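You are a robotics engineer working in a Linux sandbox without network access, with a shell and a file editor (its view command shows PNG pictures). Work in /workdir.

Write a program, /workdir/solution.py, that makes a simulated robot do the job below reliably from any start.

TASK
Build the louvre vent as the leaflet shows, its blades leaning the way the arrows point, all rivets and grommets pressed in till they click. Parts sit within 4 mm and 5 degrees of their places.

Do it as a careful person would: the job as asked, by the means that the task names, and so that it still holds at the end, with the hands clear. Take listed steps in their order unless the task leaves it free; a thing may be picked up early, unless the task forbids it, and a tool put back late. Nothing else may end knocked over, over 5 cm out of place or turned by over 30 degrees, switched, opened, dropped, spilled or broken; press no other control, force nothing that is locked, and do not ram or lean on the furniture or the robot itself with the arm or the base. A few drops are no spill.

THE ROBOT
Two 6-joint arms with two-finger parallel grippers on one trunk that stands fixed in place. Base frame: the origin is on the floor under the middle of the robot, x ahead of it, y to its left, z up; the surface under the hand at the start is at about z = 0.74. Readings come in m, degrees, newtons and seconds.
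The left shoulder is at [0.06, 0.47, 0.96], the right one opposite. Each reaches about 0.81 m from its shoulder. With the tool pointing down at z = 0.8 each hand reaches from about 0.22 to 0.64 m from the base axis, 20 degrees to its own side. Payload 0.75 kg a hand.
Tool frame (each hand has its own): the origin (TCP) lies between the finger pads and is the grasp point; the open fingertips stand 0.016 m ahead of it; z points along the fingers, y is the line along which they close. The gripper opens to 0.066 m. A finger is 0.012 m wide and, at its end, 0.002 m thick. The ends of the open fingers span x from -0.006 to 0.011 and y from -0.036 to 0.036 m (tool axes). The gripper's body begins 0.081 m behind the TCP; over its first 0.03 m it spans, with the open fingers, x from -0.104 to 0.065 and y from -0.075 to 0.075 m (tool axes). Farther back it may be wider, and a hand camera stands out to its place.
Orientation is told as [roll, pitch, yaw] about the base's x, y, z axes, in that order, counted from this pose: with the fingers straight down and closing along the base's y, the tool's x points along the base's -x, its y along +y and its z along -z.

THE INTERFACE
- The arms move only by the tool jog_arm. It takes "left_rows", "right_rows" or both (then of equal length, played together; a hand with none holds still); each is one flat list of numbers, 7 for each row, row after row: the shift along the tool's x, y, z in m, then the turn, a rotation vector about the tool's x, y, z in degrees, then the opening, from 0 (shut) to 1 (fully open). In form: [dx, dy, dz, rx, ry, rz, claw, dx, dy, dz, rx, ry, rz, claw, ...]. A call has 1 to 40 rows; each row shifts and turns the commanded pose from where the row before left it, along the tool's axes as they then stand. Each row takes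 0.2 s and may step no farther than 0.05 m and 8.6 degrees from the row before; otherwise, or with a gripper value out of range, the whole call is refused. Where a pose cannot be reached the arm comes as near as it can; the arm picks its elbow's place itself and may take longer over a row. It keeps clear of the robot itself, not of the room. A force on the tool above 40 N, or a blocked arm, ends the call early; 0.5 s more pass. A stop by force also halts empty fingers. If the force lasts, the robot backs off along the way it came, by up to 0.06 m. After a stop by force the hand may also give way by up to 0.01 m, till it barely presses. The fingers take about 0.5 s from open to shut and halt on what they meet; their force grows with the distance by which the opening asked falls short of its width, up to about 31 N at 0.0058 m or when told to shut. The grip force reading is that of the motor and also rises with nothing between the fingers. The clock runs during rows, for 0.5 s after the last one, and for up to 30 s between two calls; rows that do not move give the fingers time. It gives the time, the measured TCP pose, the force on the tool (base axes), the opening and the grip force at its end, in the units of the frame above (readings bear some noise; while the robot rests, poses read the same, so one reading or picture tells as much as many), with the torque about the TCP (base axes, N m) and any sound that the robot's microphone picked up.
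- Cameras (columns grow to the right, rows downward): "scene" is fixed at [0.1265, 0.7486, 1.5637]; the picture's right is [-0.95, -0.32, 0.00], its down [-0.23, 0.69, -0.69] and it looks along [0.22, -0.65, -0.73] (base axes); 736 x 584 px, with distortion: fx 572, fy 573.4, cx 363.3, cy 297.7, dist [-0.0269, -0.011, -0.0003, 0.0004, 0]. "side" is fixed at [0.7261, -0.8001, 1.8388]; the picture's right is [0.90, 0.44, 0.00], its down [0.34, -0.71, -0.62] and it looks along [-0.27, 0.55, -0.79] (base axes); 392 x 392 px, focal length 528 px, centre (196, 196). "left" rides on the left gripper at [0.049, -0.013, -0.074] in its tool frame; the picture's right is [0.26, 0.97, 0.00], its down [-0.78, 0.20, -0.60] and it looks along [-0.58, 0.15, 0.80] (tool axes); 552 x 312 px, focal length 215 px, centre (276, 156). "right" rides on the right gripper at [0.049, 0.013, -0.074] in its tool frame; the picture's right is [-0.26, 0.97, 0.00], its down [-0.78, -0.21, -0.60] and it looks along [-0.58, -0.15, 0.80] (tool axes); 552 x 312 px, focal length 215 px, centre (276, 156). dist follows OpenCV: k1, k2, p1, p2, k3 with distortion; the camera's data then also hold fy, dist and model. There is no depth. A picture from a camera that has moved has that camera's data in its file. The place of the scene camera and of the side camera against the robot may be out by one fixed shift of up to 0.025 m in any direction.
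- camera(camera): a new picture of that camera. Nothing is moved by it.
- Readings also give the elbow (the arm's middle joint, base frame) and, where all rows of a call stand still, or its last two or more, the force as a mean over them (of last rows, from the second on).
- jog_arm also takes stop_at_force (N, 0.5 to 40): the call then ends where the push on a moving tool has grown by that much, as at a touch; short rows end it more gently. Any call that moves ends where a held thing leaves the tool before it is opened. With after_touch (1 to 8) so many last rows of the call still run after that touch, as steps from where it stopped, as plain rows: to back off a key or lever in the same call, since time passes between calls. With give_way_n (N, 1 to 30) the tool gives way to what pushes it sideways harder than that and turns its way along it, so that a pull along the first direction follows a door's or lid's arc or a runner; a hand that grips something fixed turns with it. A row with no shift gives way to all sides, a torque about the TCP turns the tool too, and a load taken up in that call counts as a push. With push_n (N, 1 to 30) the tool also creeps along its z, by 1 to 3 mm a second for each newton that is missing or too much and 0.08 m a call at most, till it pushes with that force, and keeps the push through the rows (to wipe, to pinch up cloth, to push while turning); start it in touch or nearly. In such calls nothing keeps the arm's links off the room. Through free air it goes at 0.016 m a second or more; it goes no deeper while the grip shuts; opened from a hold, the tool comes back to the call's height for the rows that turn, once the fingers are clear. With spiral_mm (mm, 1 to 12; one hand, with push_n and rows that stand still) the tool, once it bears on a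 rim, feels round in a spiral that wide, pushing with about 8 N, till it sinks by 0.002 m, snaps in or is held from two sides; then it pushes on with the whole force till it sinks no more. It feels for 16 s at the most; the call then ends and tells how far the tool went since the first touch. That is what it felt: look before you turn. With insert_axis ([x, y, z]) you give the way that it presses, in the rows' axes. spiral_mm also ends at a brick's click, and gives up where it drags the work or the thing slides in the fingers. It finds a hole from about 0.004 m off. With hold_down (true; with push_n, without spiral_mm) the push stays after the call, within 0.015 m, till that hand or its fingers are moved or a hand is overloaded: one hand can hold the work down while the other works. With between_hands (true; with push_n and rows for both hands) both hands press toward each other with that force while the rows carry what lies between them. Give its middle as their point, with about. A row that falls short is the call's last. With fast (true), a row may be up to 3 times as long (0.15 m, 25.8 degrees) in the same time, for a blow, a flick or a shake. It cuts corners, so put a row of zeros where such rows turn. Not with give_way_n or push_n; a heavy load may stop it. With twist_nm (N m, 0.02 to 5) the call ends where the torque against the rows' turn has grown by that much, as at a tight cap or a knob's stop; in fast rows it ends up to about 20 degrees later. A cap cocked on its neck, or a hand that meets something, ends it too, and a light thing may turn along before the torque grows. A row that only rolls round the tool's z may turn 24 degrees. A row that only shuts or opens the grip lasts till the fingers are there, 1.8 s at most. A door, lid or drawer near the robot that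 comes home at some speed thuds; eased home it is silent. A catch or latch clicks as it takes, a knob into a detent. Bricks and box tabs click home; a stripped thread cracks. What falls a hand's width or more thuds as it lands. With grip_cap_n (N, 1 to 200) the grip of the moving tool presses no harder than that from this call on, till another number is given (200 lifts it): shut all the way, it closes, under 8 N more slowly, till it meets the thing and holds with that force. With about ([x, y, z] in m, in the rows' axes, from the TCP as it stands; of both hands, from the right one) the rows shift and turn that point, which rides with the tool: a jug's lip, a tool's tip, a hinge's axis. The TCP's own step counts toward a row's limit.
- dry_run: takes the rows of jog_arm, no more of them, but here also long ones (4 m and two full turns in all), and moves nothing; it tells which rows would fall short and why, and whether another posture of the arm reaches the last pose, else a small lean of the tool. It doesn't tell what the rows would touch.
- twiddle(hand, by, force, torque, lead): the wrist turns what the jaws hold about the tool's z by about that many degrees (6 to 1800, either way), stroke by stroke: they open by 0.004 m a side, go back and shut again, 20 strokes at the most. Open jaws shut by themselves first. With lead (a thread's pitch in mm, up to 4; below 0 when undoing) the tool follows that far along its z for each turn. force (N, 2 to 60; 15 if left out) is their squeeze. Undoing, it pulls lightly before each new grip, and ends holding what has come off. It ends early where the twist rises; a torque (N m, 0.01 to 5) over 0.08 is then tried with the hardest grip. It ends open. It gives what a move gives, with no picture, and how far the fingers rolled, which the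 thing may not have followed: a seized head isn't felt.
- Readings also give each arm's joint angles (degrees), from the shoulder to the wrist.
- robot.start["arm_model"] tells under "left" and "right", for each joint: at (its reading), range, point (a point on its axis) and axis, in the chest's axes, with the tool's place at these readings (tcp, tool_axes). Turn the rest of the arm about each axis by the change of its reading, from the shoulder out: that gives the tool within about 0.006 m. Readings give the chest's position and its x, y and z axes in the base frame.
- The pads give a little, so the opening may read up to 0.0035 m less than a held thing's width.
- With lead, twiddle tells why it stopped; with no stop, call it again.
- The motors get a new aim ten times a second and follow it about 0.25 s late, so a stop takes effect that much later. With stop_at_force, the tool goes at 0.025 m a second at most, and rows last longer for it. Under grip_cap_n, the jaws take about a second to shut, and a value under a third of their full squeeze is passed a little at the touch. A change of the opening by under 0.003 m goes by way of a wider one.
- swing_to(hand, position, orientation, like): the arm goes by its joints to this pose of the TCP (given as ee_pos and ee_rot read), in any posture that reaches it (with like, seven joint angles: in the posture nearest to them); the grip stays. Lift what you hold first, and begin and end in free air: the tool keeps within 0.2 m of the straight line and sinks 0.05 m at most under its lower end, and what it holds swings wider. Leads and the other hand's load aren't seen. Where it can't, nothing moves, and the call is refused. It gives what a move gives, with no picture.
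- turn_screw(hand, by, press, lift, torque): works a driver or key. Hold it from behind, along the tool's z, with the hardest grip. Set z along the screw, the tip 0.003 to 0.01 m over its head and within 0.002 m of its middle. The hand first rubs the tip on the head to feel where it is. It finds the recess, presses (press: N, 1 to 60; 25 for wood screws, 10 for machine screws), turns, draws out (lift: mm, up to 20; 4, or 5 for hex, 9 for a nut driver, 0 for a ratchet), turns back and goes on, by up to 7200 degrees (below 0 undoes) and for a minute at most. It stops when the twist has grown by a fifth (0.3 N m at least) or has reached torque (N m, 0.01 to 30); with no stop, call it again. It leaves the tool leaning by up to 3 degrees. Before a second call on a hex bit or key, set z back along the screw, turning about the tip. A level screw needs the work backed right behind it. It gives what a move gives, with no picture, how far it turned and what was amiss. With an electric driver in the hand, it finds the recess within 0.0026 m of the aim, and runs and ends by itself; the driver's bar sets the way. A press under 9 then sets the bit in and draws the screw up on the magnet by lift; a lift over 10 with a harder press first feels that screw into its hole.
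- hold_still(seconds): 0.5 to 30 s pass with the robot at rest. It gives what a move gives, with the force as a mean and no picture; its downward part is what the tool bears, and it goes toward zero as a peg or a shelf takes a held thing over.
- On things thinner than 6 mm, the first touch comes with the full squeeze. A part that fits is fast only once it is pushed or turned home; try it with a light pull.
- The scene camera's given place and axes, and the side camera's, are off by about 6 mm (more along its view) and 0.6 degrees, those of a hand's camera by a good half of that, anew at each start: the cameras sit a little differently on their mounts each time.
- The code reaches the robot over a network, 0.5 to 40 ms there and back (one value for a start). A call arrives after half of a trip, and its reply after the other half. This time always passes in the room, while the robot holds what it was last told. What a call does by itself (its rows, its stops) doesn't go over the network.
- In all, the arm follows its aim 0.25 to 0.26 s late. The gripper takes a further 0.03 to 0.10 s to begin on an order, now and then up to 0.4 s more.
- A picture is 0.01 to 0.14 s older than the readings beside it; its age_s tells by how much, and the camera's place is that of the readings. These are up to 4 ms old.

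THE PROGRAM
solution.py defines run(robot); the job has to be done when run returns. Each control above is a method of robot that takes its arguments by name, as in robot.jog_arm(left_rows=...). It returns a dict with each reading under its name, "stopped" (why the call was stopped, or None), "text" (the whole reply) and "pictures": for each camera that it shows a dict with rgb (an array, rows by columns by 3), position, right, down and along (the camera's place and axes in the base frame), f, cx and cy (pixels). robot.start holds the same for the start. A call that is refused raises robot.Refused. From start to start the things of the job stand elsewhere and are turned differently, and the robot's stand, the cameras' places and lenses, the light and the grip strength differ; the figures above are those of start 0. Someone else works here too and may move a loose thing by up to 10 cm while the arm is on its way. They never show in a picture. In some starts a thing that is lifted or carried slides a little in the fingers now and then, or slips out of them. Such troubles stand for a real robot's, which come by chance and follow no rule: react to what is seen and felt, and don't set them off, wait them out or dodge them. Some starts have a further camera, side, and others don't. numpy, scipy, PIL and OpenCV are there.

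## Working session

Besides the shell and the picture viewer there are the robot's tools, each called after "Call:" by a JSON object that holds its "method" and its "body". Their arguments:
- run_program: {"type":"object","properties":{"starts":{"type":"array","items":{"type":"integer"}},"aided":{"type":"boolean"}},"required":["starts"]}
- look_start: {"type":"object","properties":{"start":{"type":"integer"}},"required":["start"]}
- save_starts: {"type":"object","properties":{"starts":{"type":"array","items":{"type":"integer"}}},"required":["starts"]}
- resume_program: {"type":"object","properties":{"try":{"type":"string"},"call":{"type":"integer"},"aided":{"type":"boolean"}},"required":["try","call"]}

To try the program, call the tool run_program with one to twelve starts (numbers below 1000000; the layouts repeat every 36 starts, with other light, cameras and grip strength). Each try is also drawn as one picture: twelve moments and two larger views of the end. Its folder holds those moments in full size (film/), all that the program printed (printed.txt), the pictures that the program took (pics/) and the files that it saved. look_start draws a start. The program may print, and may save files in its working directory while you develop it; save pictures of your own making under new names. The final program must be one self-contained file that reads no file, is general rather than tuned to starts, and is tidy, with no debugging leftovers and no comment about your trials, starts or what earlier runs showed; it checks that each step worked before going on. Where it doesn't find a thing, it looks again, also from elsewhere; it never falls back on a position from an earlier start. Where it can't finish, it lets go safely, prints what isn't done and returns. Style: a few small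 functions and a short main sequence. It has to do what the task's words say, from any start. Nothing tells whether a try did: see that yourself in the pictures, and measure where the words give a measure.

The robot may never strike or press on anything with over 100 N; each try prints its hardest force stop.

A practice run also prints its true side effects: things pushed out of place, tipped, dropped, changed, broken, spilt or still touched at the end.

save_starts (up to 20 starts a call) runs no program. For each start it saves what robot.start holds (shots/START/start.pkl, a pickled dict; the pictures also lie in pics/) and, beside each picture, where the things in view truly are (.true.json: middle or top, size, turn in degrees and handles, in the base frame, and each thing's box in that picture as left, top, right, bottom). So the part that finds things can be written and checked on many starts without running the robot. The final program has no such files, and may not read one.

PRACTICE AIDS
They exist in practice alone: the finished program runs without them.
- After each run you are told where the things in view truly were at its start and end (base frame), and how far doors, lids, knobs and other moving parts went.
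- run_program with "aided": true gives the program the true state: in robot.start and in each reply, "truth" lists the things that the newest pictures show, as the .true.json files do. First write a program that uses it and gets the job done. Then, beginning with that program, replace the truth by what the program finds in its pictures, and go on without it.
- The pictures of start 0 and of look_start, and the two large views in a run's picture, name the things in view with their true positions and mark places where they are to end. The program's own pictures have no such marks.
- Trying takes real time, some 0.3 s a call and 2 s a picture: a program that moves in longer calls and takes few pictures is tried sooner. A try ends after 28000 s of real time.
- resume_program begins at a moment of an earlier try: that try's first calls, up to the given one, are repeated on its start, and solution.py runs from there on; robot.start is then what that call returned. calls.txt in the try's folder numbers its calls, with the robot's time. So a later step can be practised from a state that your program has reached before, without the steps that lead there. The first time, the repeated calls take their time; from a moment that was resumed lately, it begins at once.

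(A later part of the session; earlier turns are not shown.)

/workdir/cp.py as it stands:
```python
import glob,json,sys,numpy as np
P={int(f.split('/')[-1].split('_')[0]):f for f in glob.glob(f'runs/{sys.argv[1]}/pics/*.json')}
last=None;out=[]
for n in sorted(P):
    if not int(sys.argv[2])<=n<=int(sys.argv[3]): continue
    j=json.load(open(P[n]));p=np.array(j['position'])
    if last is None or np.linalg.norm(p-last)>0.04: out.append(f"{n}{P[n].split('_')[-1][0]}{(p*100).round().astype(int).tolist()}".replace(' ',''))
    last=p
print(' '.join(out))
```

View /workdir/runs/023_start224/film.png

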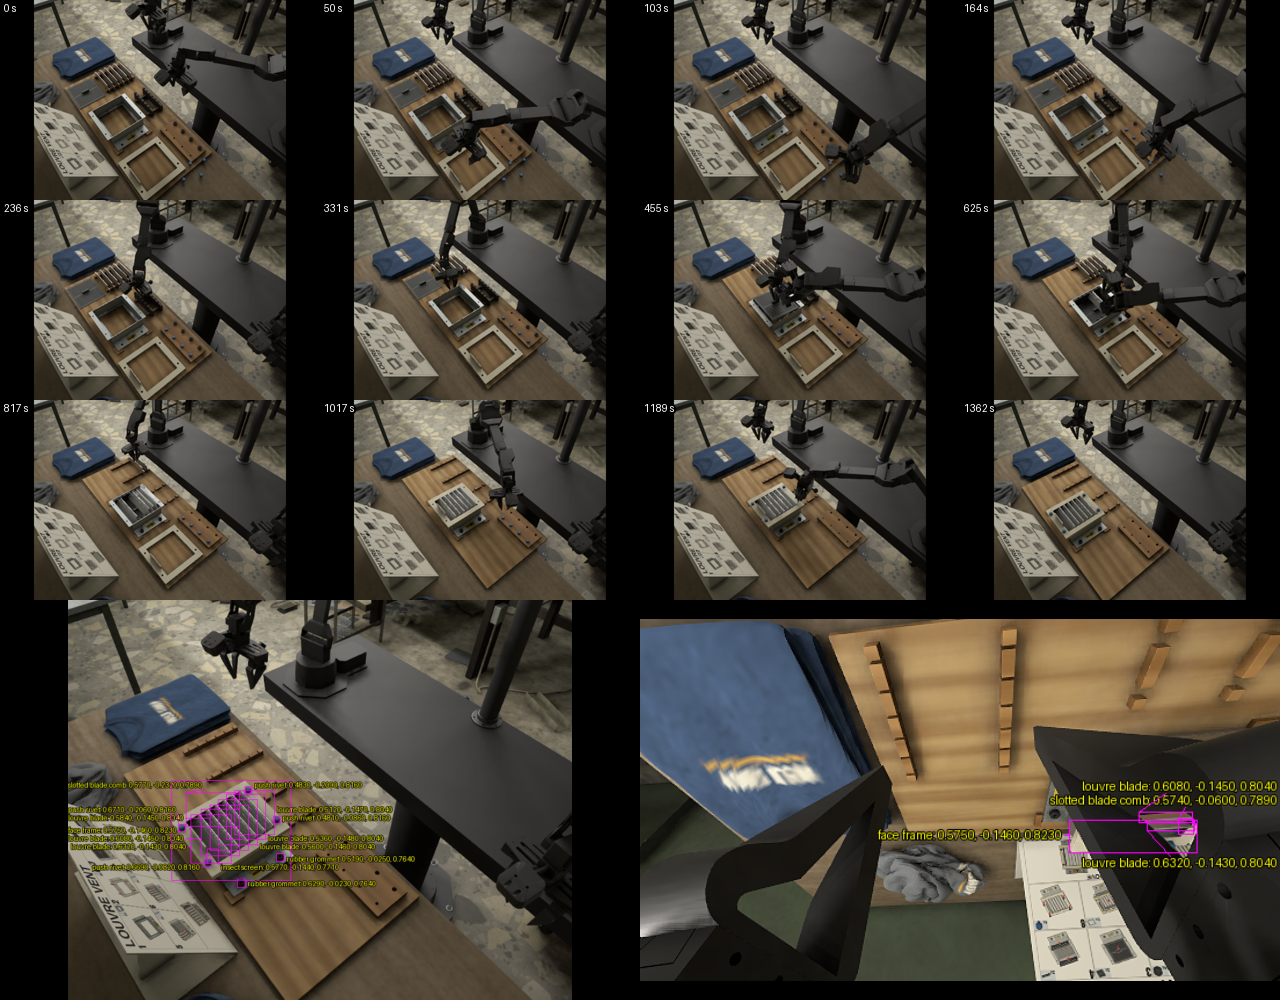

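View /workdir/runs/023_start228/film.png

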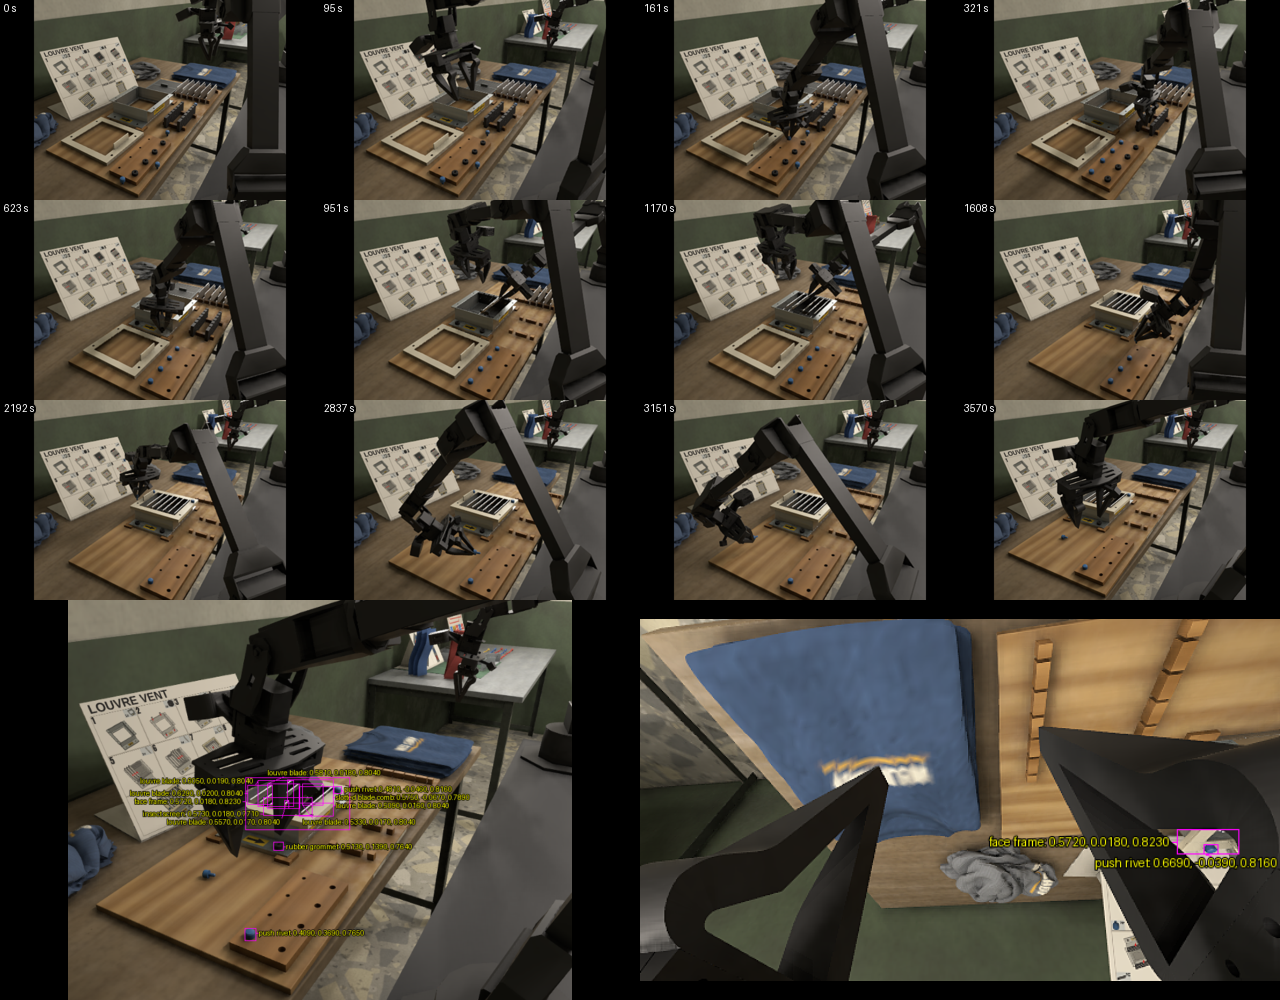

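```bash
cd /workdir && export OMP_NUM_THREADS=1; python3 cp.py 023_start224 0 2000 | fold -w 220; echo; python3 cp.py 023_start228 1000 3000 | fold -w 220; echo; head -5 runs/023_start228/calls.txt; cat runs/023_start228/printed.txt
```

```text
0r[24,-19,119] 2l[30,15,110] 4r[29,-16,111] 8l[35,12,107] 11l[47,6,92] 13l[36,-1,96] 17r[36,-25,96] 22l[46,20,109] 25l[54,14,93] 27l[35,11,110] 30l[32,26,88] 33l[34,33,89] 35l[45,26,88] 38l[46,33,87] 40l[39,24,88] 43l[40
,30,90] 46l[32,19,111] 48l[38,29,88] 51l[39,36,88] 53l[33,30,89] 62l[38,15,89] 79l[45,30,89] 89l[38,10,88] 103l[38,9,89] 106l[39,24,90] 129l[39,33,89] 139l[38,20,88] 156r[34,-17,90] 177r[32,-17,99] 179r[28,-6,90] 198r[27
,-6,99] 200r[21,1,91] 208r[49,-30,87] 221r[23,4,89] 228r[38,-32,86] 242l[27,26,88] 249l[45,4,85] 263l[46,4,87] 265l[24,28,91] 277l[38,5,87] 291r[47,-39,101] 293r[44,-41,89] 303l[45,9,101] 304r[39,-12,93] 306l[45,9,102] 3
07r[39,-12,92] 311l[45,9,102] 312r[39,-12,91] 314l[45,9,102] 315r[39,-12,91] 317l[45,9,102] 318r[39,-12,90] 320l[45,9,102] 321r[39,-12,89] 323l[45,9,102] 324r[39,-12,89] 326l[45,9,102] 327r[38,-12,88] 329l[45,9,102] 330r
[39,-12,87] 332l[45,9,102] 333r[40,-12,87] 335l[45,9,102] 336r[40,-12,86] 340l[45,9,102] 344r[30,-19,92] 354l[41,2,97] 355r[40,-20,95] 357l[41,2,97] 358r[40,-20,93] 361l[41,2,97] 362r[40,-20,92] 364l[41,2,97] 365r[40,-20
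,92] 367l[41,2,97] 368r[40,-20,91] 370l[41,2,97] 371r[40,-20,90] 373l[41,2,97] 374r[40,-20,90] 378l[41,2,97] 382r[24,-19,92] 393l[45,19,97] 394r[40,-3,95] 396l[45,19,97] 397r[40,-3,93] 402l[45,19,97] 403r[40,-3,92] 405l[
45,19,97] 406r[40,-3,92] 408l[45,19,97] 409r[40,-3,91] 411l[45,19,97] 412r[40,-3,90] 414l[45,19,97] 415r[40,-3,90] 419l[45,19,97] 422r[39,-46,93] 431l[47,11,98] 432r[36,-17,93] 434l[47,11,98] 435r[36,-17,91] 437l[47,11,9
8] 438r[36,-17,90] 440l[47,11,98] 441r[36,-18,90] 443l[47,11,98] 444r[36,-18,90] 446l[47,11,98] 447r[36,-18,90] 449l[47,11,98] 450r[36,-17,90] 452l[47,11,98] 453r[36,-17,89] 455l[47,11,98] 456r[37,-17,89] 461l[47,11,98] 
464r[35,-46,92] 473l[45,11,98] 474r[34,-17,93] 476l[45,11,98] 477r[33,-17,91] 480l[45,11,98] 481r[33,-17,90] 483l[45,11,98] 484r[33,-18,90] 486l[45,11,98] 487r[33,-18,90] 489l[45,11,98] 490r[33,-18,90] 492l[45,11,98] 493
r[34,-17,90] 495l[45,11,98] 496r[34,-17,89] 498l[45,11,98] 499r[34,-17,89] 503l[45,11,98] 506r[32,-48,92] 516l[41,7,103] 517r[32,-19,92] 519l[41,7,103] 520r[32,-19,91] 526l[41,7,103] 527r[31,-19,90] 529l[41,7,103] 530r[3
2,-19,89] 532l[41,7,103] 533r[32,-19,89] 535l[41,7,103] 536r[32,-19,89] 539l[41,7,103] 540r[32,-19,89] 542l[41,7,103] 543r[32,-19,88] 545l[42,7,103] 546r[33,-19,88] 550l[42,7,103] 553r[29,-46,93] 563l[50,11,98] 564r[43,-
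18,93] 567l[50,11,98] 568r[43,-18,91] 574l[50,11,98] 575r[43,-18,90] 577l[50,11,98] 578r[43,-18,90] 580l[50,11,98] 581r[43,-18,90] 583l[50,11,98] 584r[43,-18,90] 586l[50,11,98] 587r[44,-17,90] 589l[50,11,98] 590r[44,-17,
89] 592l[50,11,98] 593r[44,-17,89] 597l[50,11,98] 600r[26,-46,93] 609l[48,11,97] 610r[41,-18,93] 612l[48,11,98] 613r[41,-18,91] 617l[48,11,98] 618r[41,-18,90] 620l[48,11,98] 621r[41,-18,90] 623l[48,11,98] 624r[41,-18,90]
 626l[48,11,98] 627r[41,-18,90] 629l[48,11,98] 630r[41,-18,90] 632l[48,11,98] 633r[41,-17,89] 635l[48,11,98] 636r[42,-18,89] 640l[48,11,98] 645r[25,-34,93] 654l[45,9,100] 655r[38,-21,93] 658l[45,9,100] 659r[38,-20,91] 66
4l[45,9,100] 665r[38,-20,90] 668l[45,9,100] 669r[39,-21,90] 671l[45,9,100] 672r[39,-21,90] 674l[45,9,100] 675r[39,-21,90] 677l[45,9,100] 678r[39,-20,90] 680l[45,9,100] 681r[39,-20,89] 683l[45,9,100] 684r[39,-20,89] 688l[
45,9,100] 693l[35,23,87] 707r[45,-33,103] 708l[34,-6,91] 712r[45,-33,103] 713l[34,-6,89] 715r[45,-33,103] 716l[34,-6,88] 718r[45,-33,103] 719l[33,-5,88] 721r[45,-33,103] 722l[33,-5,87] 724r[45,-33,103] 725l[34,-5,87] 727
r[45,-33,103] 728l[34,-5,87] 734r[45,-33,103] 735l[33,-6,89] 740r[45,-33,103] 741l[33,-6,87] 743r[45,-33,103] 744l[33,-5,87] 746r[45,-33,103] 747l[33,-5,87] 749r[45,-33,103] 750l[34,-5,87] 752r[45,-33,103] 753l[34,-5,87]
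 755r[45,-33,103] 756l[34,-5,87] 758r[45,-33,103] 759l[34,-5,87] 763r[45,-33,103] 767r[27,1,90] 784r[50,-22,93] 798r[26,5,89] 815r[30,-22,92] 830r[25,8,86] 852r[50,-15,89] 872l[24,21,89] 882l[32,-1,93] 902r[23,-18,90] 93
0r[33,-18,99] 932r[27,-8,90] 962r[38,-8,99] 964r[33,-8,90] 986r[39,-9,99] 988r[35,-20,90] 1007r[38,-19,99]

1001l[48,1,88] 1182l[24,15,84] 1201l[37,8,103] 1203l[27,17,110] 1205l[25,22,88] 1207l[29,27,89] 1209l[25,13,85] 1220l[50,3,88] 1432l[50,2,89] 1434l[25,25,90] 1445l[33,0,94] 1599l[32,1,93] 1602l[25,27,89] 1613l[49,11,92] 
1852l[25,27,86] 1873l[26,27,89] 1889l[37,8,103] 1891l[27,28,110] 1893l[26,30,88] 1895l[29,37,89] 1898l[39,34,90] 1921l[47,9,90] 2159l[39,33,89] 2184l[37,8,103] 2186l[28,28,110] 2188l[28,30,88] 2190l[31,37,88] 2194l[40,31
,90] 2217l[46,21,81] 2254l[50,35,90] 2279l[46,6,88] 2282l[50,33,88] 2292l[50,33,91] 2312l[37,8,103] 2314l[43,27,110] 2316l[43,28,88] 2318l[44,35,88] 2321l[53,41,84] 2346l[56,11,94] 2358l[53,39,83] 2368l[53,40,85] 2389l[3
7,8,103] 2391l[44,26,110] 2393l[43,28,88] 2395l[45,35,87] 2398l[53,36,89] 2422l[47,9,90] 2432l[52,34,88] 2442l[53,33,90] 2464l[37,8,103] 2466l[45,26,110] 2468l[44,27,88] 2470l[46,34,88] 2475l[54,33,90] 2502l[37,8,102] 25
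04l[46,26,110] 2506l[44,26,88] 2508l[45,33,88] 2513l[59,33,86] 2543r[24,-2,90] 2565r[35,-3,99] 2570l[29,5,90] 2601l[38,5,99]

1 1.4 s swing_to
2 1.4 s camera
3 2.8 s swing_to
4 2.8 s camera
5 8.3 s jog_arm
the rivet does not go in; that was attempt 1
the rivet does not go in; that was attempt 1
the rivet does not go in; that was attempt 2
the rivet has slid between the fingers; that was attempt 3
the rivet is not seen over its place; that was attempt 4
the rivet is not seen over its place; that was attempt 5
the rivet is not where it was; that was attempt 6
the rivet is not where it was; that was attempt 7
Not done, because the rivet is not where it was: fit rivets
```

```bash
cd /workdir && sed -n 1,560p solution.py
```

```text
"""Builds the louvre vent.

The hands' cameras fit the outlines of the kit to their pictures, and one filter keeps the places of all things and the arms' errors.
Each part is picked, led into its seat while it is watched, and checked by sight or by its click. The job itself is at the end."""

import itertools
from collections import Counter, namedtuple

import cv2
import numpy as np
from scipy.spatial.transform import Rotation

MM = 1e-3
DEG = np.pi / 180
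X, Y, Z = np.eye(3)
SIGNS = list(itertools.product((-1, 1), repeat=2))


# ---------------------------------------------------------------- poses

def unit(v):
    return np.asarray(v, float) / np.linalg.norm(v)


def turn(vector):
    return Rotation.from_rotvec(vector).as_matrix()


def pose(place=(0, 0, 0), axes=np.eye(3)):
    T = np.eye(4)
    T[:3, :3], T[:3, 3] = axes, place
    return T


def shift(x=0.0, y=0.0, z=0.0):
    return pose((x, y, z))


def spin(axis, degrees):
    return pose(axes=turn(np.asarray(axis) * degrees * DEG))


def inv(T):
    return pose(-T[:3, :3].T @ T[:3, 3], T[:3, :3].T)


def carry(T, points):
    return np.asarray(points) @ T[:3, :3].T + T[:3, 3]


def nudge(twist):
    """The pose made of a shift and a rotation vector."""
    return pose(twist[:3], turn(twist[3:]))


def gap(A, B):
    """The shift and rotation vector that lead from pose A to pose B, in A's axes."""
    D = inv(A) @ B
    return np.r_[D[:3, 3], Rotation.from_matrix(D[:3, :3]).as_rotvec()]


def adjoint(T):
    """Takes a small twist from the frame T into the frame that T is given in."""
    R = T[:3, :3]
    return np.block([[R, np.cross(T[:3, 3], R.T).T], [np.zeros((3, 3)), R]])


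def moved_doubt(T, doubt):
    return adjoint(T) @ doubt @ adjoint(T).T


def doubt_of(mm, degrees):
    """A pose's covariance from its spreads along and about the axes."""
    return np.diag(np.r_[np.ones(3) * mm * MM, np.ones(3) * degrees * DEG] ** 2)


def heading(v):
    return np.arctan2(v[1], v[0]) / DEG


# ---------------------------------------------------------------- matching outlines to pictures

FOCAL, CENTRE, SIZE = 215.3, np.array([275.5, 155.5]), (552, 312)


def project(points):
    return FOCAL * points[..., :2] / np.maximum(points[..., 2:], 1e-3) + CENTRE


class Shape:
    """A rigid thing: the short straight pieces of its edges, and boxes that hide what is behind them.

    Blur makes a small thing look a little larger or smaller, so its size tells its distance only within size_doubt."""

    def __init__(self, size_doubt=0.0):
        self.edges, self.boxes, self.size_doubt = np.zeros((0, 2, 3)), np.zeros((0, 2, 3)), size_doubt

    def path(self, points, closed=False, piece=8):
        points = np.array(points, float)
        for a, b in zip(points, np.roll(points, -1, 0) if closed else points[1:]):
            cuts = np.linspace(a, b, int(np.linalg.norm(b - a) / piece) + 2) * MM
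            self.edges = np.r_[self.edges, np.stack([cuts[:-1], cuts[1:]], 1)]
        return self

    def rect(self, xs, ys, z):
        return self.path([(xs[i], ys[j], z) for i, j in ((0, 0), (0, 1), (1, 1), (1, 0))], closed=True)

    def ring(self, x, y, z, radius):
        angles = np.arange(10) * np.pi / 5
        return self.path([(x + 1.04 * radius * np.cos(a), y + 1.04 * radius * np.sin(a), z) for a in angles], closed=True)

    def solid(self, xs, ys, zs):
        self.boxes = np.r_[self.boxes, [np.sort([xs, ys, zs]).T * MM]]
        return self

    def block(self, xs, ys, zs):
        for x, y in itertools.product(xs, ys):
            self.path([(x, y, zs[0]), (x, y, zs[1])])
        return self.rect(xs, ys, zs[0]).rect(xs, ys, zs[1]).solid(xs, ys, zs)

    def outline(self, eye):
        """The pieces that the shape itself does not hide from this place."""
        return self.edges[~self.hides(eye, self.edges.mean(1))]

    def surface(self):
        """Points along the edges of the shape's boxes."""
        shares = [share for share in itertools.product(np.linspace(0, 1, 5), repeat=3) if np.isin(share, (0, 1)).sum() > 1]
        return np.concatenate([low + np.array(shares) * (high - low) for low, high in self.boxes])

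    def distance(self, points):
        """How far the nearest of these points lies from the shape's boxes."""
        outside = np.maximum(self.boxes[:, 0] - points[:, None], points[:, None] - self.boxes[:, 1])
        return (np.linalg.norm(np.maximum(outside, 0), axis=2) + np.minimum(outside.max(2), 0)).min()

    def hides(self, eye, points):
        """Which points lie behind this shape, as seen from the eye."""
        rays = (points - eye + 1e-12)[:, None]
        a, b = (self.boxes[:, 0] + 1e-4 - eye) / rays, (self.boxes[:, 1] - 1e-4 - eye) / rays
        enter, leave = np.minimum(a, b).max(2), np.maximum(a, b).min(2)
        return ((enter < leave) & (leave > 0) & (enter < 0.992)).any(1)


def in_sight(shape, T, others):
    """The pieces that show of a shape at the camera-frame pose T, with other shapes at their poses round it."""
    edges = shape.outline(inv(T)[:3, 3])
    edges = edges[(np.abs(project(carry(T, edges.mean(1))) - CENTRE) < CENTRE + 50).all(1)]
    for other, place in others:
        edges = edges[~other.hides(inv(place)[:3, 3], carry(inv(place) @ T, edges.mean(1)))]
    return edges


class Probes:
    """Edge evidence in a picture, sampled across each piece of an outline."""

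    def __init__(self, image, blocked, edges, T, reach):
        ends = carry(T, edges)
        middle = ends.mean(1)
        pixel, along = project(middle), np.diff(project(ends), axis=1)[:, 0]
        length = np.linalg.norm(along, axis=1)
        keep = np.flatnonzero((ends[..., 2].min(1) > 0.015) & (length > 1.5) & (pixel > 1).all(1) & (pixel < np.subtract(SIZE, 2)).all(1))
        keep = keep[~blocked[tuple(pixel[keep].round().astype(int).T[::-1])]]
        self.reach, self.count = reach, len(keep)
        if not self.count:
            return
        self.pixel, middle, along, length = pixel[keep], middle[keep], along[keep], length[keep]
        self.normal = along[:, ::-1] * [1, -1] / length[:, None]
        self.weight = np.minimum(1, length / 10)
        slope = FOCAL / middle[:, 2:] * np.c_[self.normal, -(self.normal * middle[:, :2]).sum(1) / middle[:, 2]] @ T[:3, :3]
        self.jacobian = np.c_[slope, np.cross(edges[keep].mean(1), slope)]
        self.evidence = self.sample(image, blocked, along)

    def sample(self, image, blocked, along):
        """Log odds of an edge at each half pixel across each piece."""
        across = np.arange(-2 * self.reach - 1, 2 * self.reach + 2) / 2
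        grid = (self.pixel[:, None, None] + np.linspace(-0.4, 0.4, 5)[:, None, None] * along[:, None, None]
                + across[:, None] * self.normal[:, None, None]).astype(np.float32).reshape(-1, len(across), 2)
        strips = cv2.remap(image, grid, None, cv2.INTER_CUBIC, borderMode=cv2.BORDER_REPLICATE).reshape(self.count, 5, -1, 3).mean(1)
        unseen = cv2.remap(blocked.view(np.uint8), grid[2::5], None, cv2.INTER_NEAREST, borderValue=1)[:, 1:-1] > 0
        strength = np.linalg.norm(strips[:, 2:] - strips[:, :-2], axis=2)
        nearby = cv2.dilate(strength, np.ones((1, 5)))
        odds = np.minimum(strength / 0.03, 6) ** 1.5 * (strength / (nearby + 1e-6)) ** 4
        return np.where(unseen, 0, np.log((0.3 + odds) / (0.6 + cv2.blur(odds, (41, 1), borderType=cv2.BORDER_REFLECT))))

    def score(self, twists, table):
        spot = np.clip(2 * (twists @ self.jacobian.T + self.reach) + 0.5, 0, 4 * self.reach).astype(int)
        return table[np.arange(self.count), spot] @ self.weight

    def search(self, doubt, random):
        """The twist, within its doubt, that lays most pieces on edges: a swarm that narrows step by step."""
        root, stiffness = np.linalg.cholesky(doubt), np.linalg.inv(doubt)
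        sight = (self.jacobian.T * self.weight) @ self.jacobian / self.weight.sum()
        swarm, blur = random.standard_normal((5000, 6)) @ root.T, self.reach / 5
        while True:
            width = 2 * int(blur) + 1
            table = cv2.GaussianBlur(cv2.dilate(self.evidence, np.ones((1, width))), (0, 0), blur + 0.3, sigmaY=1e-3)
            merit = 0.3 * self.score(swarm, table) - (0.5 if blur < 0.5 else 0.1) * (swarm @ stiffness * swarm).sum(1)
            best = swarm[np.argsort(-merit)[:200]]
            if blur < 0.5:
                return best[0]
            step = np.linalg.cholesky(np.linalg.inv(4 * stiffness + 3 * sight / blur ** 2))
            swarm, blur = np.r_[best, np.repeat(best, 6, 0) + random.standard_normal((1200, 6)) @ step.T], blur * 0.72

    def nearest_edges(self):
        """For each piece, the offset of the edge next to it and how far to trust it."""
        across = np.arange(-2 * self.reach, 2 * self.reach + 1) / 2
        belief = np.exp(self.evidence - 0.5 * (across / 1.0) ** 2) * (self.evidence > 0)
        peak = across[belief.argmax(1)]
        belief = belief * (np.abs(across - peak[:, None]) < 1.1)
        total = belief.sum(1)
        return belief @ across / (total + 1e-9), self.weight * total / (total + 2)


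def match(image, blocked, edges, prior, doubt):
    """Fits an outline's camera-frame pose. Gives the pose, its doubt and the share of edges that were found."""
    T, left, random = prior, doubt + doubt_of(0.01, 0.01), np.random.default_rng(0)
    doubt = left
    for round_ in range(5):
        probes = Probes(image, blocked, edges, T, 4)
        if probes.count < 8:
            return prior, doubt, 0.0
        if round_ < 2:
            spread = np.sqrt(np.percentile((probes.jacobian @ left * probes.jacobian).sum(1), 70))
            probes = Probes(image, blocked, edges, T, int(np.clip(3 * spread + 2, 4, 45)))
            T, left = T @ nudge(probes.search(left, random)), left / 9 + doubt_of(0.2, 0.05)
            continue
        offset, trust = probes.nearest_edges()
        weighted, stiffness = probes.jacobian.T * trust, np.linalg.inv(doubt)
        left = np.linalg.inv(stiffness + weighted @ probes.jacobian)
        T = T @ nudge(left @ (weighted @ offset + stiffness @ gap(T, prior)))
    return T, left, trust.sum() / (probes.weight.sum() + 1.5 + len(edges) / 150)


def edge_image(rgb):
    """Log brightness and two colour ratios, in which edges weigh alike under any light."""
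    red, green, blue = np.log(cv2.GaussianBlur(rgb.astype(np.float32), (0, 0), 0.6) + 14).transpose(2, 0, 1)
    return np.dstack([(red + green + blue) / 3, 1.4 * (red - blue), 1.4 * (green - (red + blue) / 2)])


def sweep(image, blocked, shape, poses):
    """Scores many camera-frame poses by how well the shape's edges run along those of the picture."""
    slope = cv2.Sobel(image, -1, 1, 0) + 1j * cv2.Sobel(image, -1, 0, 1)
    field = np.where(blocked, 0, (slope ** 2).sum(2) / ((np.abs(slope) ** 2).sum(2) + 0.3 ** 2))
    field = np.pad(cv2.GaussianBlur(field.real, (0, 0), 2) + 1j * cv2.GaussianBlur(field.imag, (0, 0), 2), 1)
    edges, scores = shape.edges[::len(shape.edges) // 150 + 1].astype(np.float32), []
    for batch in np.array_split(poses.astype(np.float32), len(poses) // 2000 + 1):
        ends = project((edges.reshape(-1, 3) @ batch[:, :3, :3].transpose(0, 2, 1) + batch[:, None, :3, 3]).reshape(len(batch), -1, 2, 3))
        column, row = np.clip(ends.mean(2) + 1.5, 0, np.add(SIZE, 1)).astype(int).transpose(2, 0, 1)
        along = (ends[:, :, 1] - ends[:, :, 0]) @ [1, -1j] + 1e-9
        scores.append(-(field[row, column] * (along / np.abs(along)) ** 2).real.mean(1))
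    return np.concatenate(scores)


# ---------------------------------------------------------------- the arm's geometry

SHOULDERS = {"left": np.array([0.06, 0.47, 0.96]), "right": np.array([0.06, -0.47, 0.96])}
UPPER, FORE, HAND, BEND = 0.30585, 0.3, 0.2, 11.227 * DEG
DOWN = np.diag([-1.0, 1.0, -1.0])
LOWEST, HIGHEST = np.array([[-100, -70, 22, -110, 14, -170], [100, 66, 160, 110, 120, 170]]) * DEG
FRICTION, FRICTION_PER_SAG = np.array([0.14, 0.54, 0.39, 0.1, 0.22, 0.2]) * DEG, np.array([0, 0.44, 0, 0, 0, 0])
STIFFNESS = np.array([145, 350, 330, 70, 300, 40])
SAG_PER_LEVER = np.array([0, 2.95, 1.25, 6.5, 2, 0]) * DEG
MOUNTS = {"left": nudge(np.r_[np.array([48.63, -12.87, -73.52]) * MM, np.array([-31.18, -23.98, 72.41]) * DEG]),
          "right": nudge(np.r_[np.array([48.58, 12.83, -74.2]) * MM, np.array([-25.67, -33.38, 100.76]) * DEG])}
FULL_OPENING, FINGERTIP = 66.2 * MM, np.array([3.7, 0, 15]) * MM
BODY_POINTS = MM * np.array([point for spans in (((-20, 0, 20), np.linspace(-75, 75, 13), (-65, -85)),
                                                 ((35, 50, 65), np.linspace(-25, 25, 5), (-64, -85)),
                                                 (range(-104, -30, 14), np.linspace(-25, 25, 5), (-85, -125)),
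                                                 ((-50, 50), (-45, 0, 45), (-170, -200, -235))) for point in itertools.product(*spans)])


def chain(hand, q):
    """The tool's pose at the joint angles q, and how it moves (in its own axes) with each joint."""
    side = 1 if hand == "right" else -1
    T, joints = pose(SHOULDERS[hand]), []
    for axis, angle, length in zip((side * Z, Y, Y, side * Z, Y, side * Z), q + [0, BEND, -BEND, 0, 0, 0], (0, UPPER, FORE, 0, HAND, 0)):
        joints.append((T[:3, 3], T[:3, :3] @ axis))
        T = T @ pose(axes=turn(axis * angle)) @ shift(z=length)
    places, axes = np.array(joints).transpose(1, 0, 2)
    return T, np.c_[np.cross(axes, T[:3, 3] - places) @ T[:3, :3], axes @ T[:3, :3]].T


def joints_for(hand, T):
    """The elbow-up joint angles for a tool pose; the arm is straight if the pose is too far."""
    side = 1 if hand == "right" else -1
    wrist = carry(T, -HAND * Z) - SHOULDERS[hand]
    elbow = np.arccos(np.clip((wrist @ wrist - UPPER ** 2 - FORE ** 2) / (2 * UPPER * FORE), -1, 1))
    waist = np.arctan2(wrist[1], wrist[0])
    shoulder = np.arctan2(np.hypot(*wrist[:2]), wrist[2]) - np.arctan2(FORE * np.sin(elbow), UPPER + FORE * np.cos(elbow))
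    W = (turn(waist * Z) @ turn((shoulder + elbow) * Y)).T @ T[:3, :3]
    roll, pitch, twist = np.arctan2(W[1, 2], W[0, 2]), np.arccos(np.clip(W[2, 2], -1, 1)), np.arctan2(W[2, 1], -W[2, 0])
    return np.array([side * waist, shoulder - BEND, elbow + BEND, side * roll, pitch, side * twist])


def hand_pose(place, yaw=0, lean=0, toward=0):
    """Fingers down and turned by yaw, then leaning by so many degrees so that they point to the heading toward."""
    across = np.array([np.sin(toward * DEG), -np.cos(toward * DEG), 0])
    return pose(place, turn(across * lean * DEG) @ turn(Z * yaw * DEG) @ DOWN)


def sag(hand, q):
    """How far the arm's weight draws each joint from its command."""
    T, jacobian = chain(hand, q)
    return -SAG_PER_LEVER * (jacobian.T @ np.r_[T[2, :3], np.cross([-0.01, 0, -0.11], T[2, :3])])


def finger_corners(opening, side):
    """One finger's cross sections, from the tip to its root."""
    sections = ((15, -1.2, 8.6, 0, 2), (0, -6.5, 11.5, 1.5, 10), (-20, -14, 16, 3.6, 20.5),
                (-42, -21.7, 20.5, 5.8, 32), (-52, -24, 30, 7, 38), (-62, -25, 30, 7, 38))
    return np.array([[(x * MM, side * (opening / 2 + y * MM), z * MM) for x in section[:2] for y in section[2:]] for z, *section in sections])


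def hand_points(opening):
    """Points on the fingers, the gripper's body, its cameras and the wrist."""
    fingers = np.array([finger_corners(opening, side) for side in (-1, 1)])
    between = [fingers[:, :-1] + np.diff(fingers, axis=1) * share for share in np.arange(4) / 4]
    return np.r_[np.reshape(between, (-1, 3)), BODY_POINTS]


def finger_outline(opening):
    """The edges of both fingers, as the hand's camera sees them when they are open."""
    outline = Shape()
    for side in (-1, 1):
        for line in (((-17.4, 4.5, -30), (-1.2, 0, 15), (8.6, 0, 15)), ((8.6, 1.9, 15), (15.8, 16.9, -20)),
                     ((-7.7, 4.5, -30), (2, 2.1, -2.1), (8, 4.5, -30))):
            outline.path([(x, side * (opening / MM / 2 + y), z) for x, y, z in line], piece=4)
    return outline.edges


def finger_mask(mount, opening):
    mask = np.zeros(SIZE[::-1], np.uint8)
    for side in (-1, 1):
        pixels = project(carry(inv(mount), finger_corners(opening, side)))
        for pair in zip(pixels, pixels[1:]):
            cv2.fillConvexPoly(mask, cv2.convexHull(np.concatenate(pair).round().astype(np.int32)), 1)
    return cv2.dilate(mask, np.ones((5, 5), np.uint8)) > 0


# ---------------------------------------------------------------- the kit's shapes (mm; x away from the robot, z up from each foot)

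TABLE, PLATE, FOOT, RIM, FRAME_TOP, SLOT_LEAN = -12, 14, 10, 62, 65, 36.5


def at(x, y, z):
    return shift(x * MM, y * MM, z * MM)


def robot_shape():
    """The robot's platform with the arms' feet and the space between them, in the base frame."""
    robot = Shape().solid((-200, 190), (-650, 650), (760, 840)).solid((-200, 110), (-560, 560), (840, 960))
    for s in (-1, 1):
        robot.solid((-40, 150), (s * 380, s * 560), (840, 1000))
    return robot


def hand_shape():
    """A nearly shut hand with its cameras and its wrist, in the tool's frame."""
    hand = Shape().solid((-8, 12), (-15, 15), (15, -5)).solid((-16, 17), (-27, 27), (-5, -25)).solid((-25, 30), (-46, 46), (-25, -63))
    hand.solid((-20, 20), (-75, 75), (-63, -85)).solid((20, 65), (-25, 25), (-63, -85))
    return hand.solid((-104, -20), (-25, 25), (-85, -125)).solid((-35, 35), (-40, 40), (-85, -235))


def table_shape():
    """The table, the leaflet that leans on it and room for whatever else lies there, round the board's first place."""
    table = Shape().solid((-270, 500), (-900, 900), (-50, TABLE))
    heights = (TABLE, -4, 8, 26, 60, 100, 150, 200, 250, 310)
    for low, high in zip(heights, heights[1:]):
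        table.solid((177 + 0.58 * low, 450), (-310, 150), (TABLE, high))
    return table.solid((200, 450), (-900, 900), (TABLE, 50)).solid((-270, 500), (-900, -415), (TABLE, 40))


def board_shape():
    board = Shape().block((-245, 124), (-399, 399), (TABLE, 0))
    board.block((-225, -130), (166.7, 378), (0, PLATE))
    for k in range(4):
        board.ring(-150, 189.9 + 55 * k, PLATE, 3.3).ring(-205, 189.9 + 55 * k, PLATE, 4.4)
    for s in (-1, 1):
        board.block((-230, -135), (s * 47.8, s * 61.8), (0, 14)).block((-235, -50), (-285 + s * 62.3, -285 + s * 76.8), (0, 14))
    for s, t in SIGNS:
        board.path([(s * x, t * y, 7.7) for x, y in ((64, 139), (64, 150.7), (98, 150.7), (98, 113.6), (86.5, 113.6))])
        board.solid((s * 64, s * 98), (t * 139, t * 150.7), (0, 7.7)).solid((s * 86.5, s * 98), (t * 113.6, t * 150.7), (0, 7.7))
    return board


def housing_shape():
    """With its arrows pointing to -x."""
    housing = Shape().rect((-103.4, 103.4), (-94.8, 94.8), RIM).rect((-81.4, 81.4), (-91.5, 91.5), RIM)
    housing.rect((-67.8, 67.8), (-77.4, 77.4), FOOT).rect((-67.8, 67.8), (-77.4, 77.4), 7)
    for s in (-1, 1):
        housing.solid((s * 81.4, s * 84.5), (-94.8, 94.8), (0, RIM)).solid((-84.5, 84.5), (s * 91.5, s * 94.8), (0, RIM))
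        housing.solid((s * 81.4, s * 103.4), (-94.8, 94.8), (59, RIM)).solid((-85.6, 85.6), (s * 91.5, s * 138.2), (0, FOOT))
        housing.solid((s * 67.8, s * 81.4), (-91.5, 91.5), (7, FOOT)).solid((-81.4, 81.4), (s * 77.4, s * 91.5), (7, FOOT))
        housing.rect((-85.6, 85.6), (s * 94.8, s * 138.2), FOOT).rect((-24.8, 24.8), (s * 106.1, s * 129.6), FOOT)
        arrow = ((21.5, 0), (2, 9.3), (2, 3.2), (-21.3, 3.2), (-21.3, -3.2), (2, -3.2), (2, -9.3))
        housing.path([(-x, s * 117.9 + y, FOOT) for x, y in arrow], closed=True)
        housing.path([(s * 84.5, -94.8, 0), (s * 84.5, 94.8, 0)])
    for s, t in SIGNS:
        housing.ring(s * 55, t * 122, FOOT, 4.3).ring(s * 94, t * 62, RIM, 2.9).path([(s * 84.5, t * 94.8, FOOT), (s * 84.5, t * 94.8, 59)])
    return housing


def comb_shape():
    """Lengthwise along y, with the tops of its slots leaning to -y."""
    outline, slope = [(-77.5, 0), (-80.7, 3), (-80.7, 46.2)], np.tan(SLOT_LEAN * DEG)
    for y in -71.4 + 23.95 * np.arange(6):
        outline += [(y, 46.2), (y + 27.6 * slope, 18.6), (y + 27.6 * slope + 4, 18.6), (y + 6, 43.5), (y + 6, 46.2)]
    outline += [(80.7, 46.2), (80.7, 3), (77.5, 0)]
    comb = Shape().solid((-5.3, 5.3), (-80.7, 80.7), (0, 46.2))
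    for x in (-5.3, 5.3):
        comb.path([(x, y, z) for y, z in outline], closed=True)
    for y in [y for y, z in outline if z > 46]:
        comb.path([(-5.3, y, 46.2), (5.3, y, 46.2)])
    return comb


def blade_shape():
    """Lengthwise along y, standing on the edge that has the ears."""
    blade = Shape(size_doubt=0.02).solid((-1.3, 1.3), (-90, 90), (0, 30.5)).solid((-1.3, 1.3), (-72, 72), (0, 46.3))
    half = [(90, 0), (90, 30.5), (72, 30.5), (72, 46.3)]
    for x in (-1.3, 1.3):
        blade.path([(x, y, z) for y, z in half] + [(x, -y, z) for y, z in half[::-1]], closed=True)
    return blade


def screen_shape():
    screen = Shape().rect((-76.5, 76.5), (-90.2, 90.2), 3).solid((-76.5, 76.5), (-90.2, 90.2), (0, 3))
    for s in (-1, 1):
        screen.rect((-66, 66), (s * 6.6, s * 79.5), 3)
    return screen.block((-19.5, 19.5), (-5.6, 5.6), (3, 17.5))


def frame_shape():
    frame = Shape().block((78.5, 82.6), (-37.3, 37.3), (12, 36))
    frame.rect((-106, 106), (-98, 98), 12).rect((-106, 106), (-98, 98), 0.7).rect((-78.2, 78.2), (-74, 74), 12).rect((-78.2, 78.2), (-74, 74), 9.7)
    for s in (-1, 1):
        frame.solid((s * 78.2, s * 106), (-98, 98), (9.7, 12)).solid((-106, 106), (s * 74, s * 98), (9.7, 12))
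        frame.solid((-106, 106), (s * 96, s * 98), (0.7, 12)).solid((s * 104, s * 106), (-98, 98), (0.7, 12))
    for s, t in SIGNS:
        frame.ring(s * 93.7, t * 61.7, 12, 3.5)
    return frame


class Pin(Shape):
    """A round head with a bevelled top on a tapered stem; its origin lies under the head. It can come to rest at the tilts."""

    def __init__(self, radius, height, bevel, stem_radius, stem, tilts, bore=0):
        super().__init__(size_doubt=0.04)
        self.radius, self.height, self.stem, self.tilts, self.bore = radius, height, stem, tilts, bore
        self.profiles = (((radius, 0), (radius, height - bevel[1]), (radius - bevel[0], height)),
                         ((stem_radius - 0.8, -stem), (stem_radius, 1.5 - stem), (stem_radius, 0)))
        for r, zs in ((radius, (0, height)), (stem_radius, (-stem, 0))):
            self.solid((-0.85 * r, 0.85 * r), (-0.85 * r, 0.85 * r), zs)

    def outline(self, eye):
        """The rims and flanks that show from this place."""
        outline, facing, away, up = Shape(), np.arctan2(eye[1], eye[0]), np.hypot(*eye[:2]) / MM, eye[2] / MM
        for profile in self.profiles:
            flanks = [np.arccos(np.clip((r + (R - r) / (H - h) * (up - h)) / away, -1, 1)) for (r, h), (R, H) in zip(profile, profile[1:])]
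            halves = [np.pi * (up < profile[0][1]), *flanks, np.pi * (up > profile[-1][1])]
            for (r, z), half in zip(profile, np.maximum(halves[:-1], halves[1:])):
                angles = facing + np.linspace(-half, half, int(half * np.sqrt(r)) + 3)
                outline.path(np.c_[1.02 * r * np.cos(angles), 1.02 * r * np.sin(angles), z + 0 * angles])
            for ends, half, side in [(profile[k:k + 2], flanks[k], side) for k in (0, 1) for side in (-1, 1) if 0 < flanks[k] < np.pi]:
                outline.path([(r * np.cos(facing + side * half), r * np.sin(facing + side * half), z) for r, z in ends], piece=4)
        if self.bore and up > self.height:
            outline.ring(0, 0, self.height, self.bore)
        middles = outline.edges.mean(1)
        rays = middles[:, None] + np.linspace(0.5, 25, 30)[:, None] * MM * unit(eye)
        inside = (np.hypot(rays[..., 0], rays[..., 1]) < self.radius * MM) & (np.abs(rays[..., 2] / MM - self.height / 2) < self.height / 2)
        on_stem = (middles[:, 2] < 1e-6) & (np.hypot(*middles.T[:2]) < 0.7 * self.radius * MM)
        return outline.edges[~(inside.any(1) & on_stem)]


# ---------------------------------------------------------------- what is known, and how surely

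SEEN, FOUND, CLEAR = 0.47, 0.55, 0.63
HAND_SHAPE = hand_shape()


class Belief:
    """A Kalman filter over unknowns of six numbers each: poses, and the errors of joint readings."""

    def __init__(self):
        self.guesses, self.doubt = [], np.zeros((0, 0))

    def linearise(self, function):
        T, slopes = function(), np.zeros((6, len(self.doubt)))
        for guess in self.guesses:
            value = guess.value
            guess.bump(np.arange(1, 7) * 1e-4)
            matters = np.abs(function() - T).max() > 1e-9
            for k in range(6 * matters):
                guess.value = value
                guess.bump(np.eye(6)[k] * 1e-5)
                slopes[:, guess.slot.start + k] = gap(T, function()) / 1e-5
            guess.value = value
        return T, slopes

    def update(self, slopes, before, change, after):
        """Takes in that a pose with these slopes moved by change, and its doubt from before to after."""
        gain = self.doubt @ slopes.T @ np.linalg.inv(before)
        self.doubt = self.doubt - gain @ (before - after) @ gain.T
        self.doubt = (self.doubt + self.doubt.T) / 2
        for guess in self.guesses:
            guess.bump(gain[guess.slot] @ change)

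    def measure(self, function, T, noise):
        """Takes in that the pose function() was found to be T."""
        prior, slopes = self.linearise(function)
        before = slopes @ self.doubt @ slopes.T + doubt_of(0.2, 0.1)
        share = before @ np.linalg.inv(before + noise)
        self.update(slopes, before, share @ gap(prior, T), before - share @ before)

    def widened(self, slack):
        """The doubt if some guesses had shifted unnoticed, each within its slack."""
        doubt = self.doubt.copy()
        for guess, more in slack:
            doubt[guess.slot, guess.slot] += more
        return doubt


class Guess:
    def __init__(self, belief, value, doubt):
        self.belief, self.slot = belief, slice(len(belief.doubt), len(belief.doubt) + 6)
        belief.guesses.append(self)
        belief.doubt = np.pad(belief.doubt, (0, 6))
        self.reset(value, doubt)

    def reset(self, value, doubt):
        self.value = value
        self.fade(0, doubt)

    def fade(self, keep, doubt):
        self.belief.doubt[self.slot] *= keep
        self.belief.doubt[:, self.slot] *= keep
        self.belief.doubt[self.slot, self.slot] += doubt

    def bump(self, change):
        self.value = self.value + change if self.value.ndim == 1 else self.value @ nudge(change)


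class Thing:
    """Something with a shape. Its place is told in the frame of what carries it: another thing, a hand or the room."""

    def __init__(self, cell, name, shape, carrier, place, doubt):
        self.name, self.shape, self.carrier, self.place = name, shape, carrier, Guess(cell.belief, place, doubt)
        cell.things.append(self)

    def pose(self):
        return self.carrier.pose() @ self.place.value if self.carrier else self.place.value

    def loosen(self, mm, degrees, about=np.eye(4)):
        self.place.fade(1, moved_doubt(about, doubt_of(mm, degrees)))


class View:
    """One picture from a hand's camera."""

    def __init__(self, arm):
        picture = arm.cell.robot.camera(camera=arm.hand)["pictures"][arm.hand]
```

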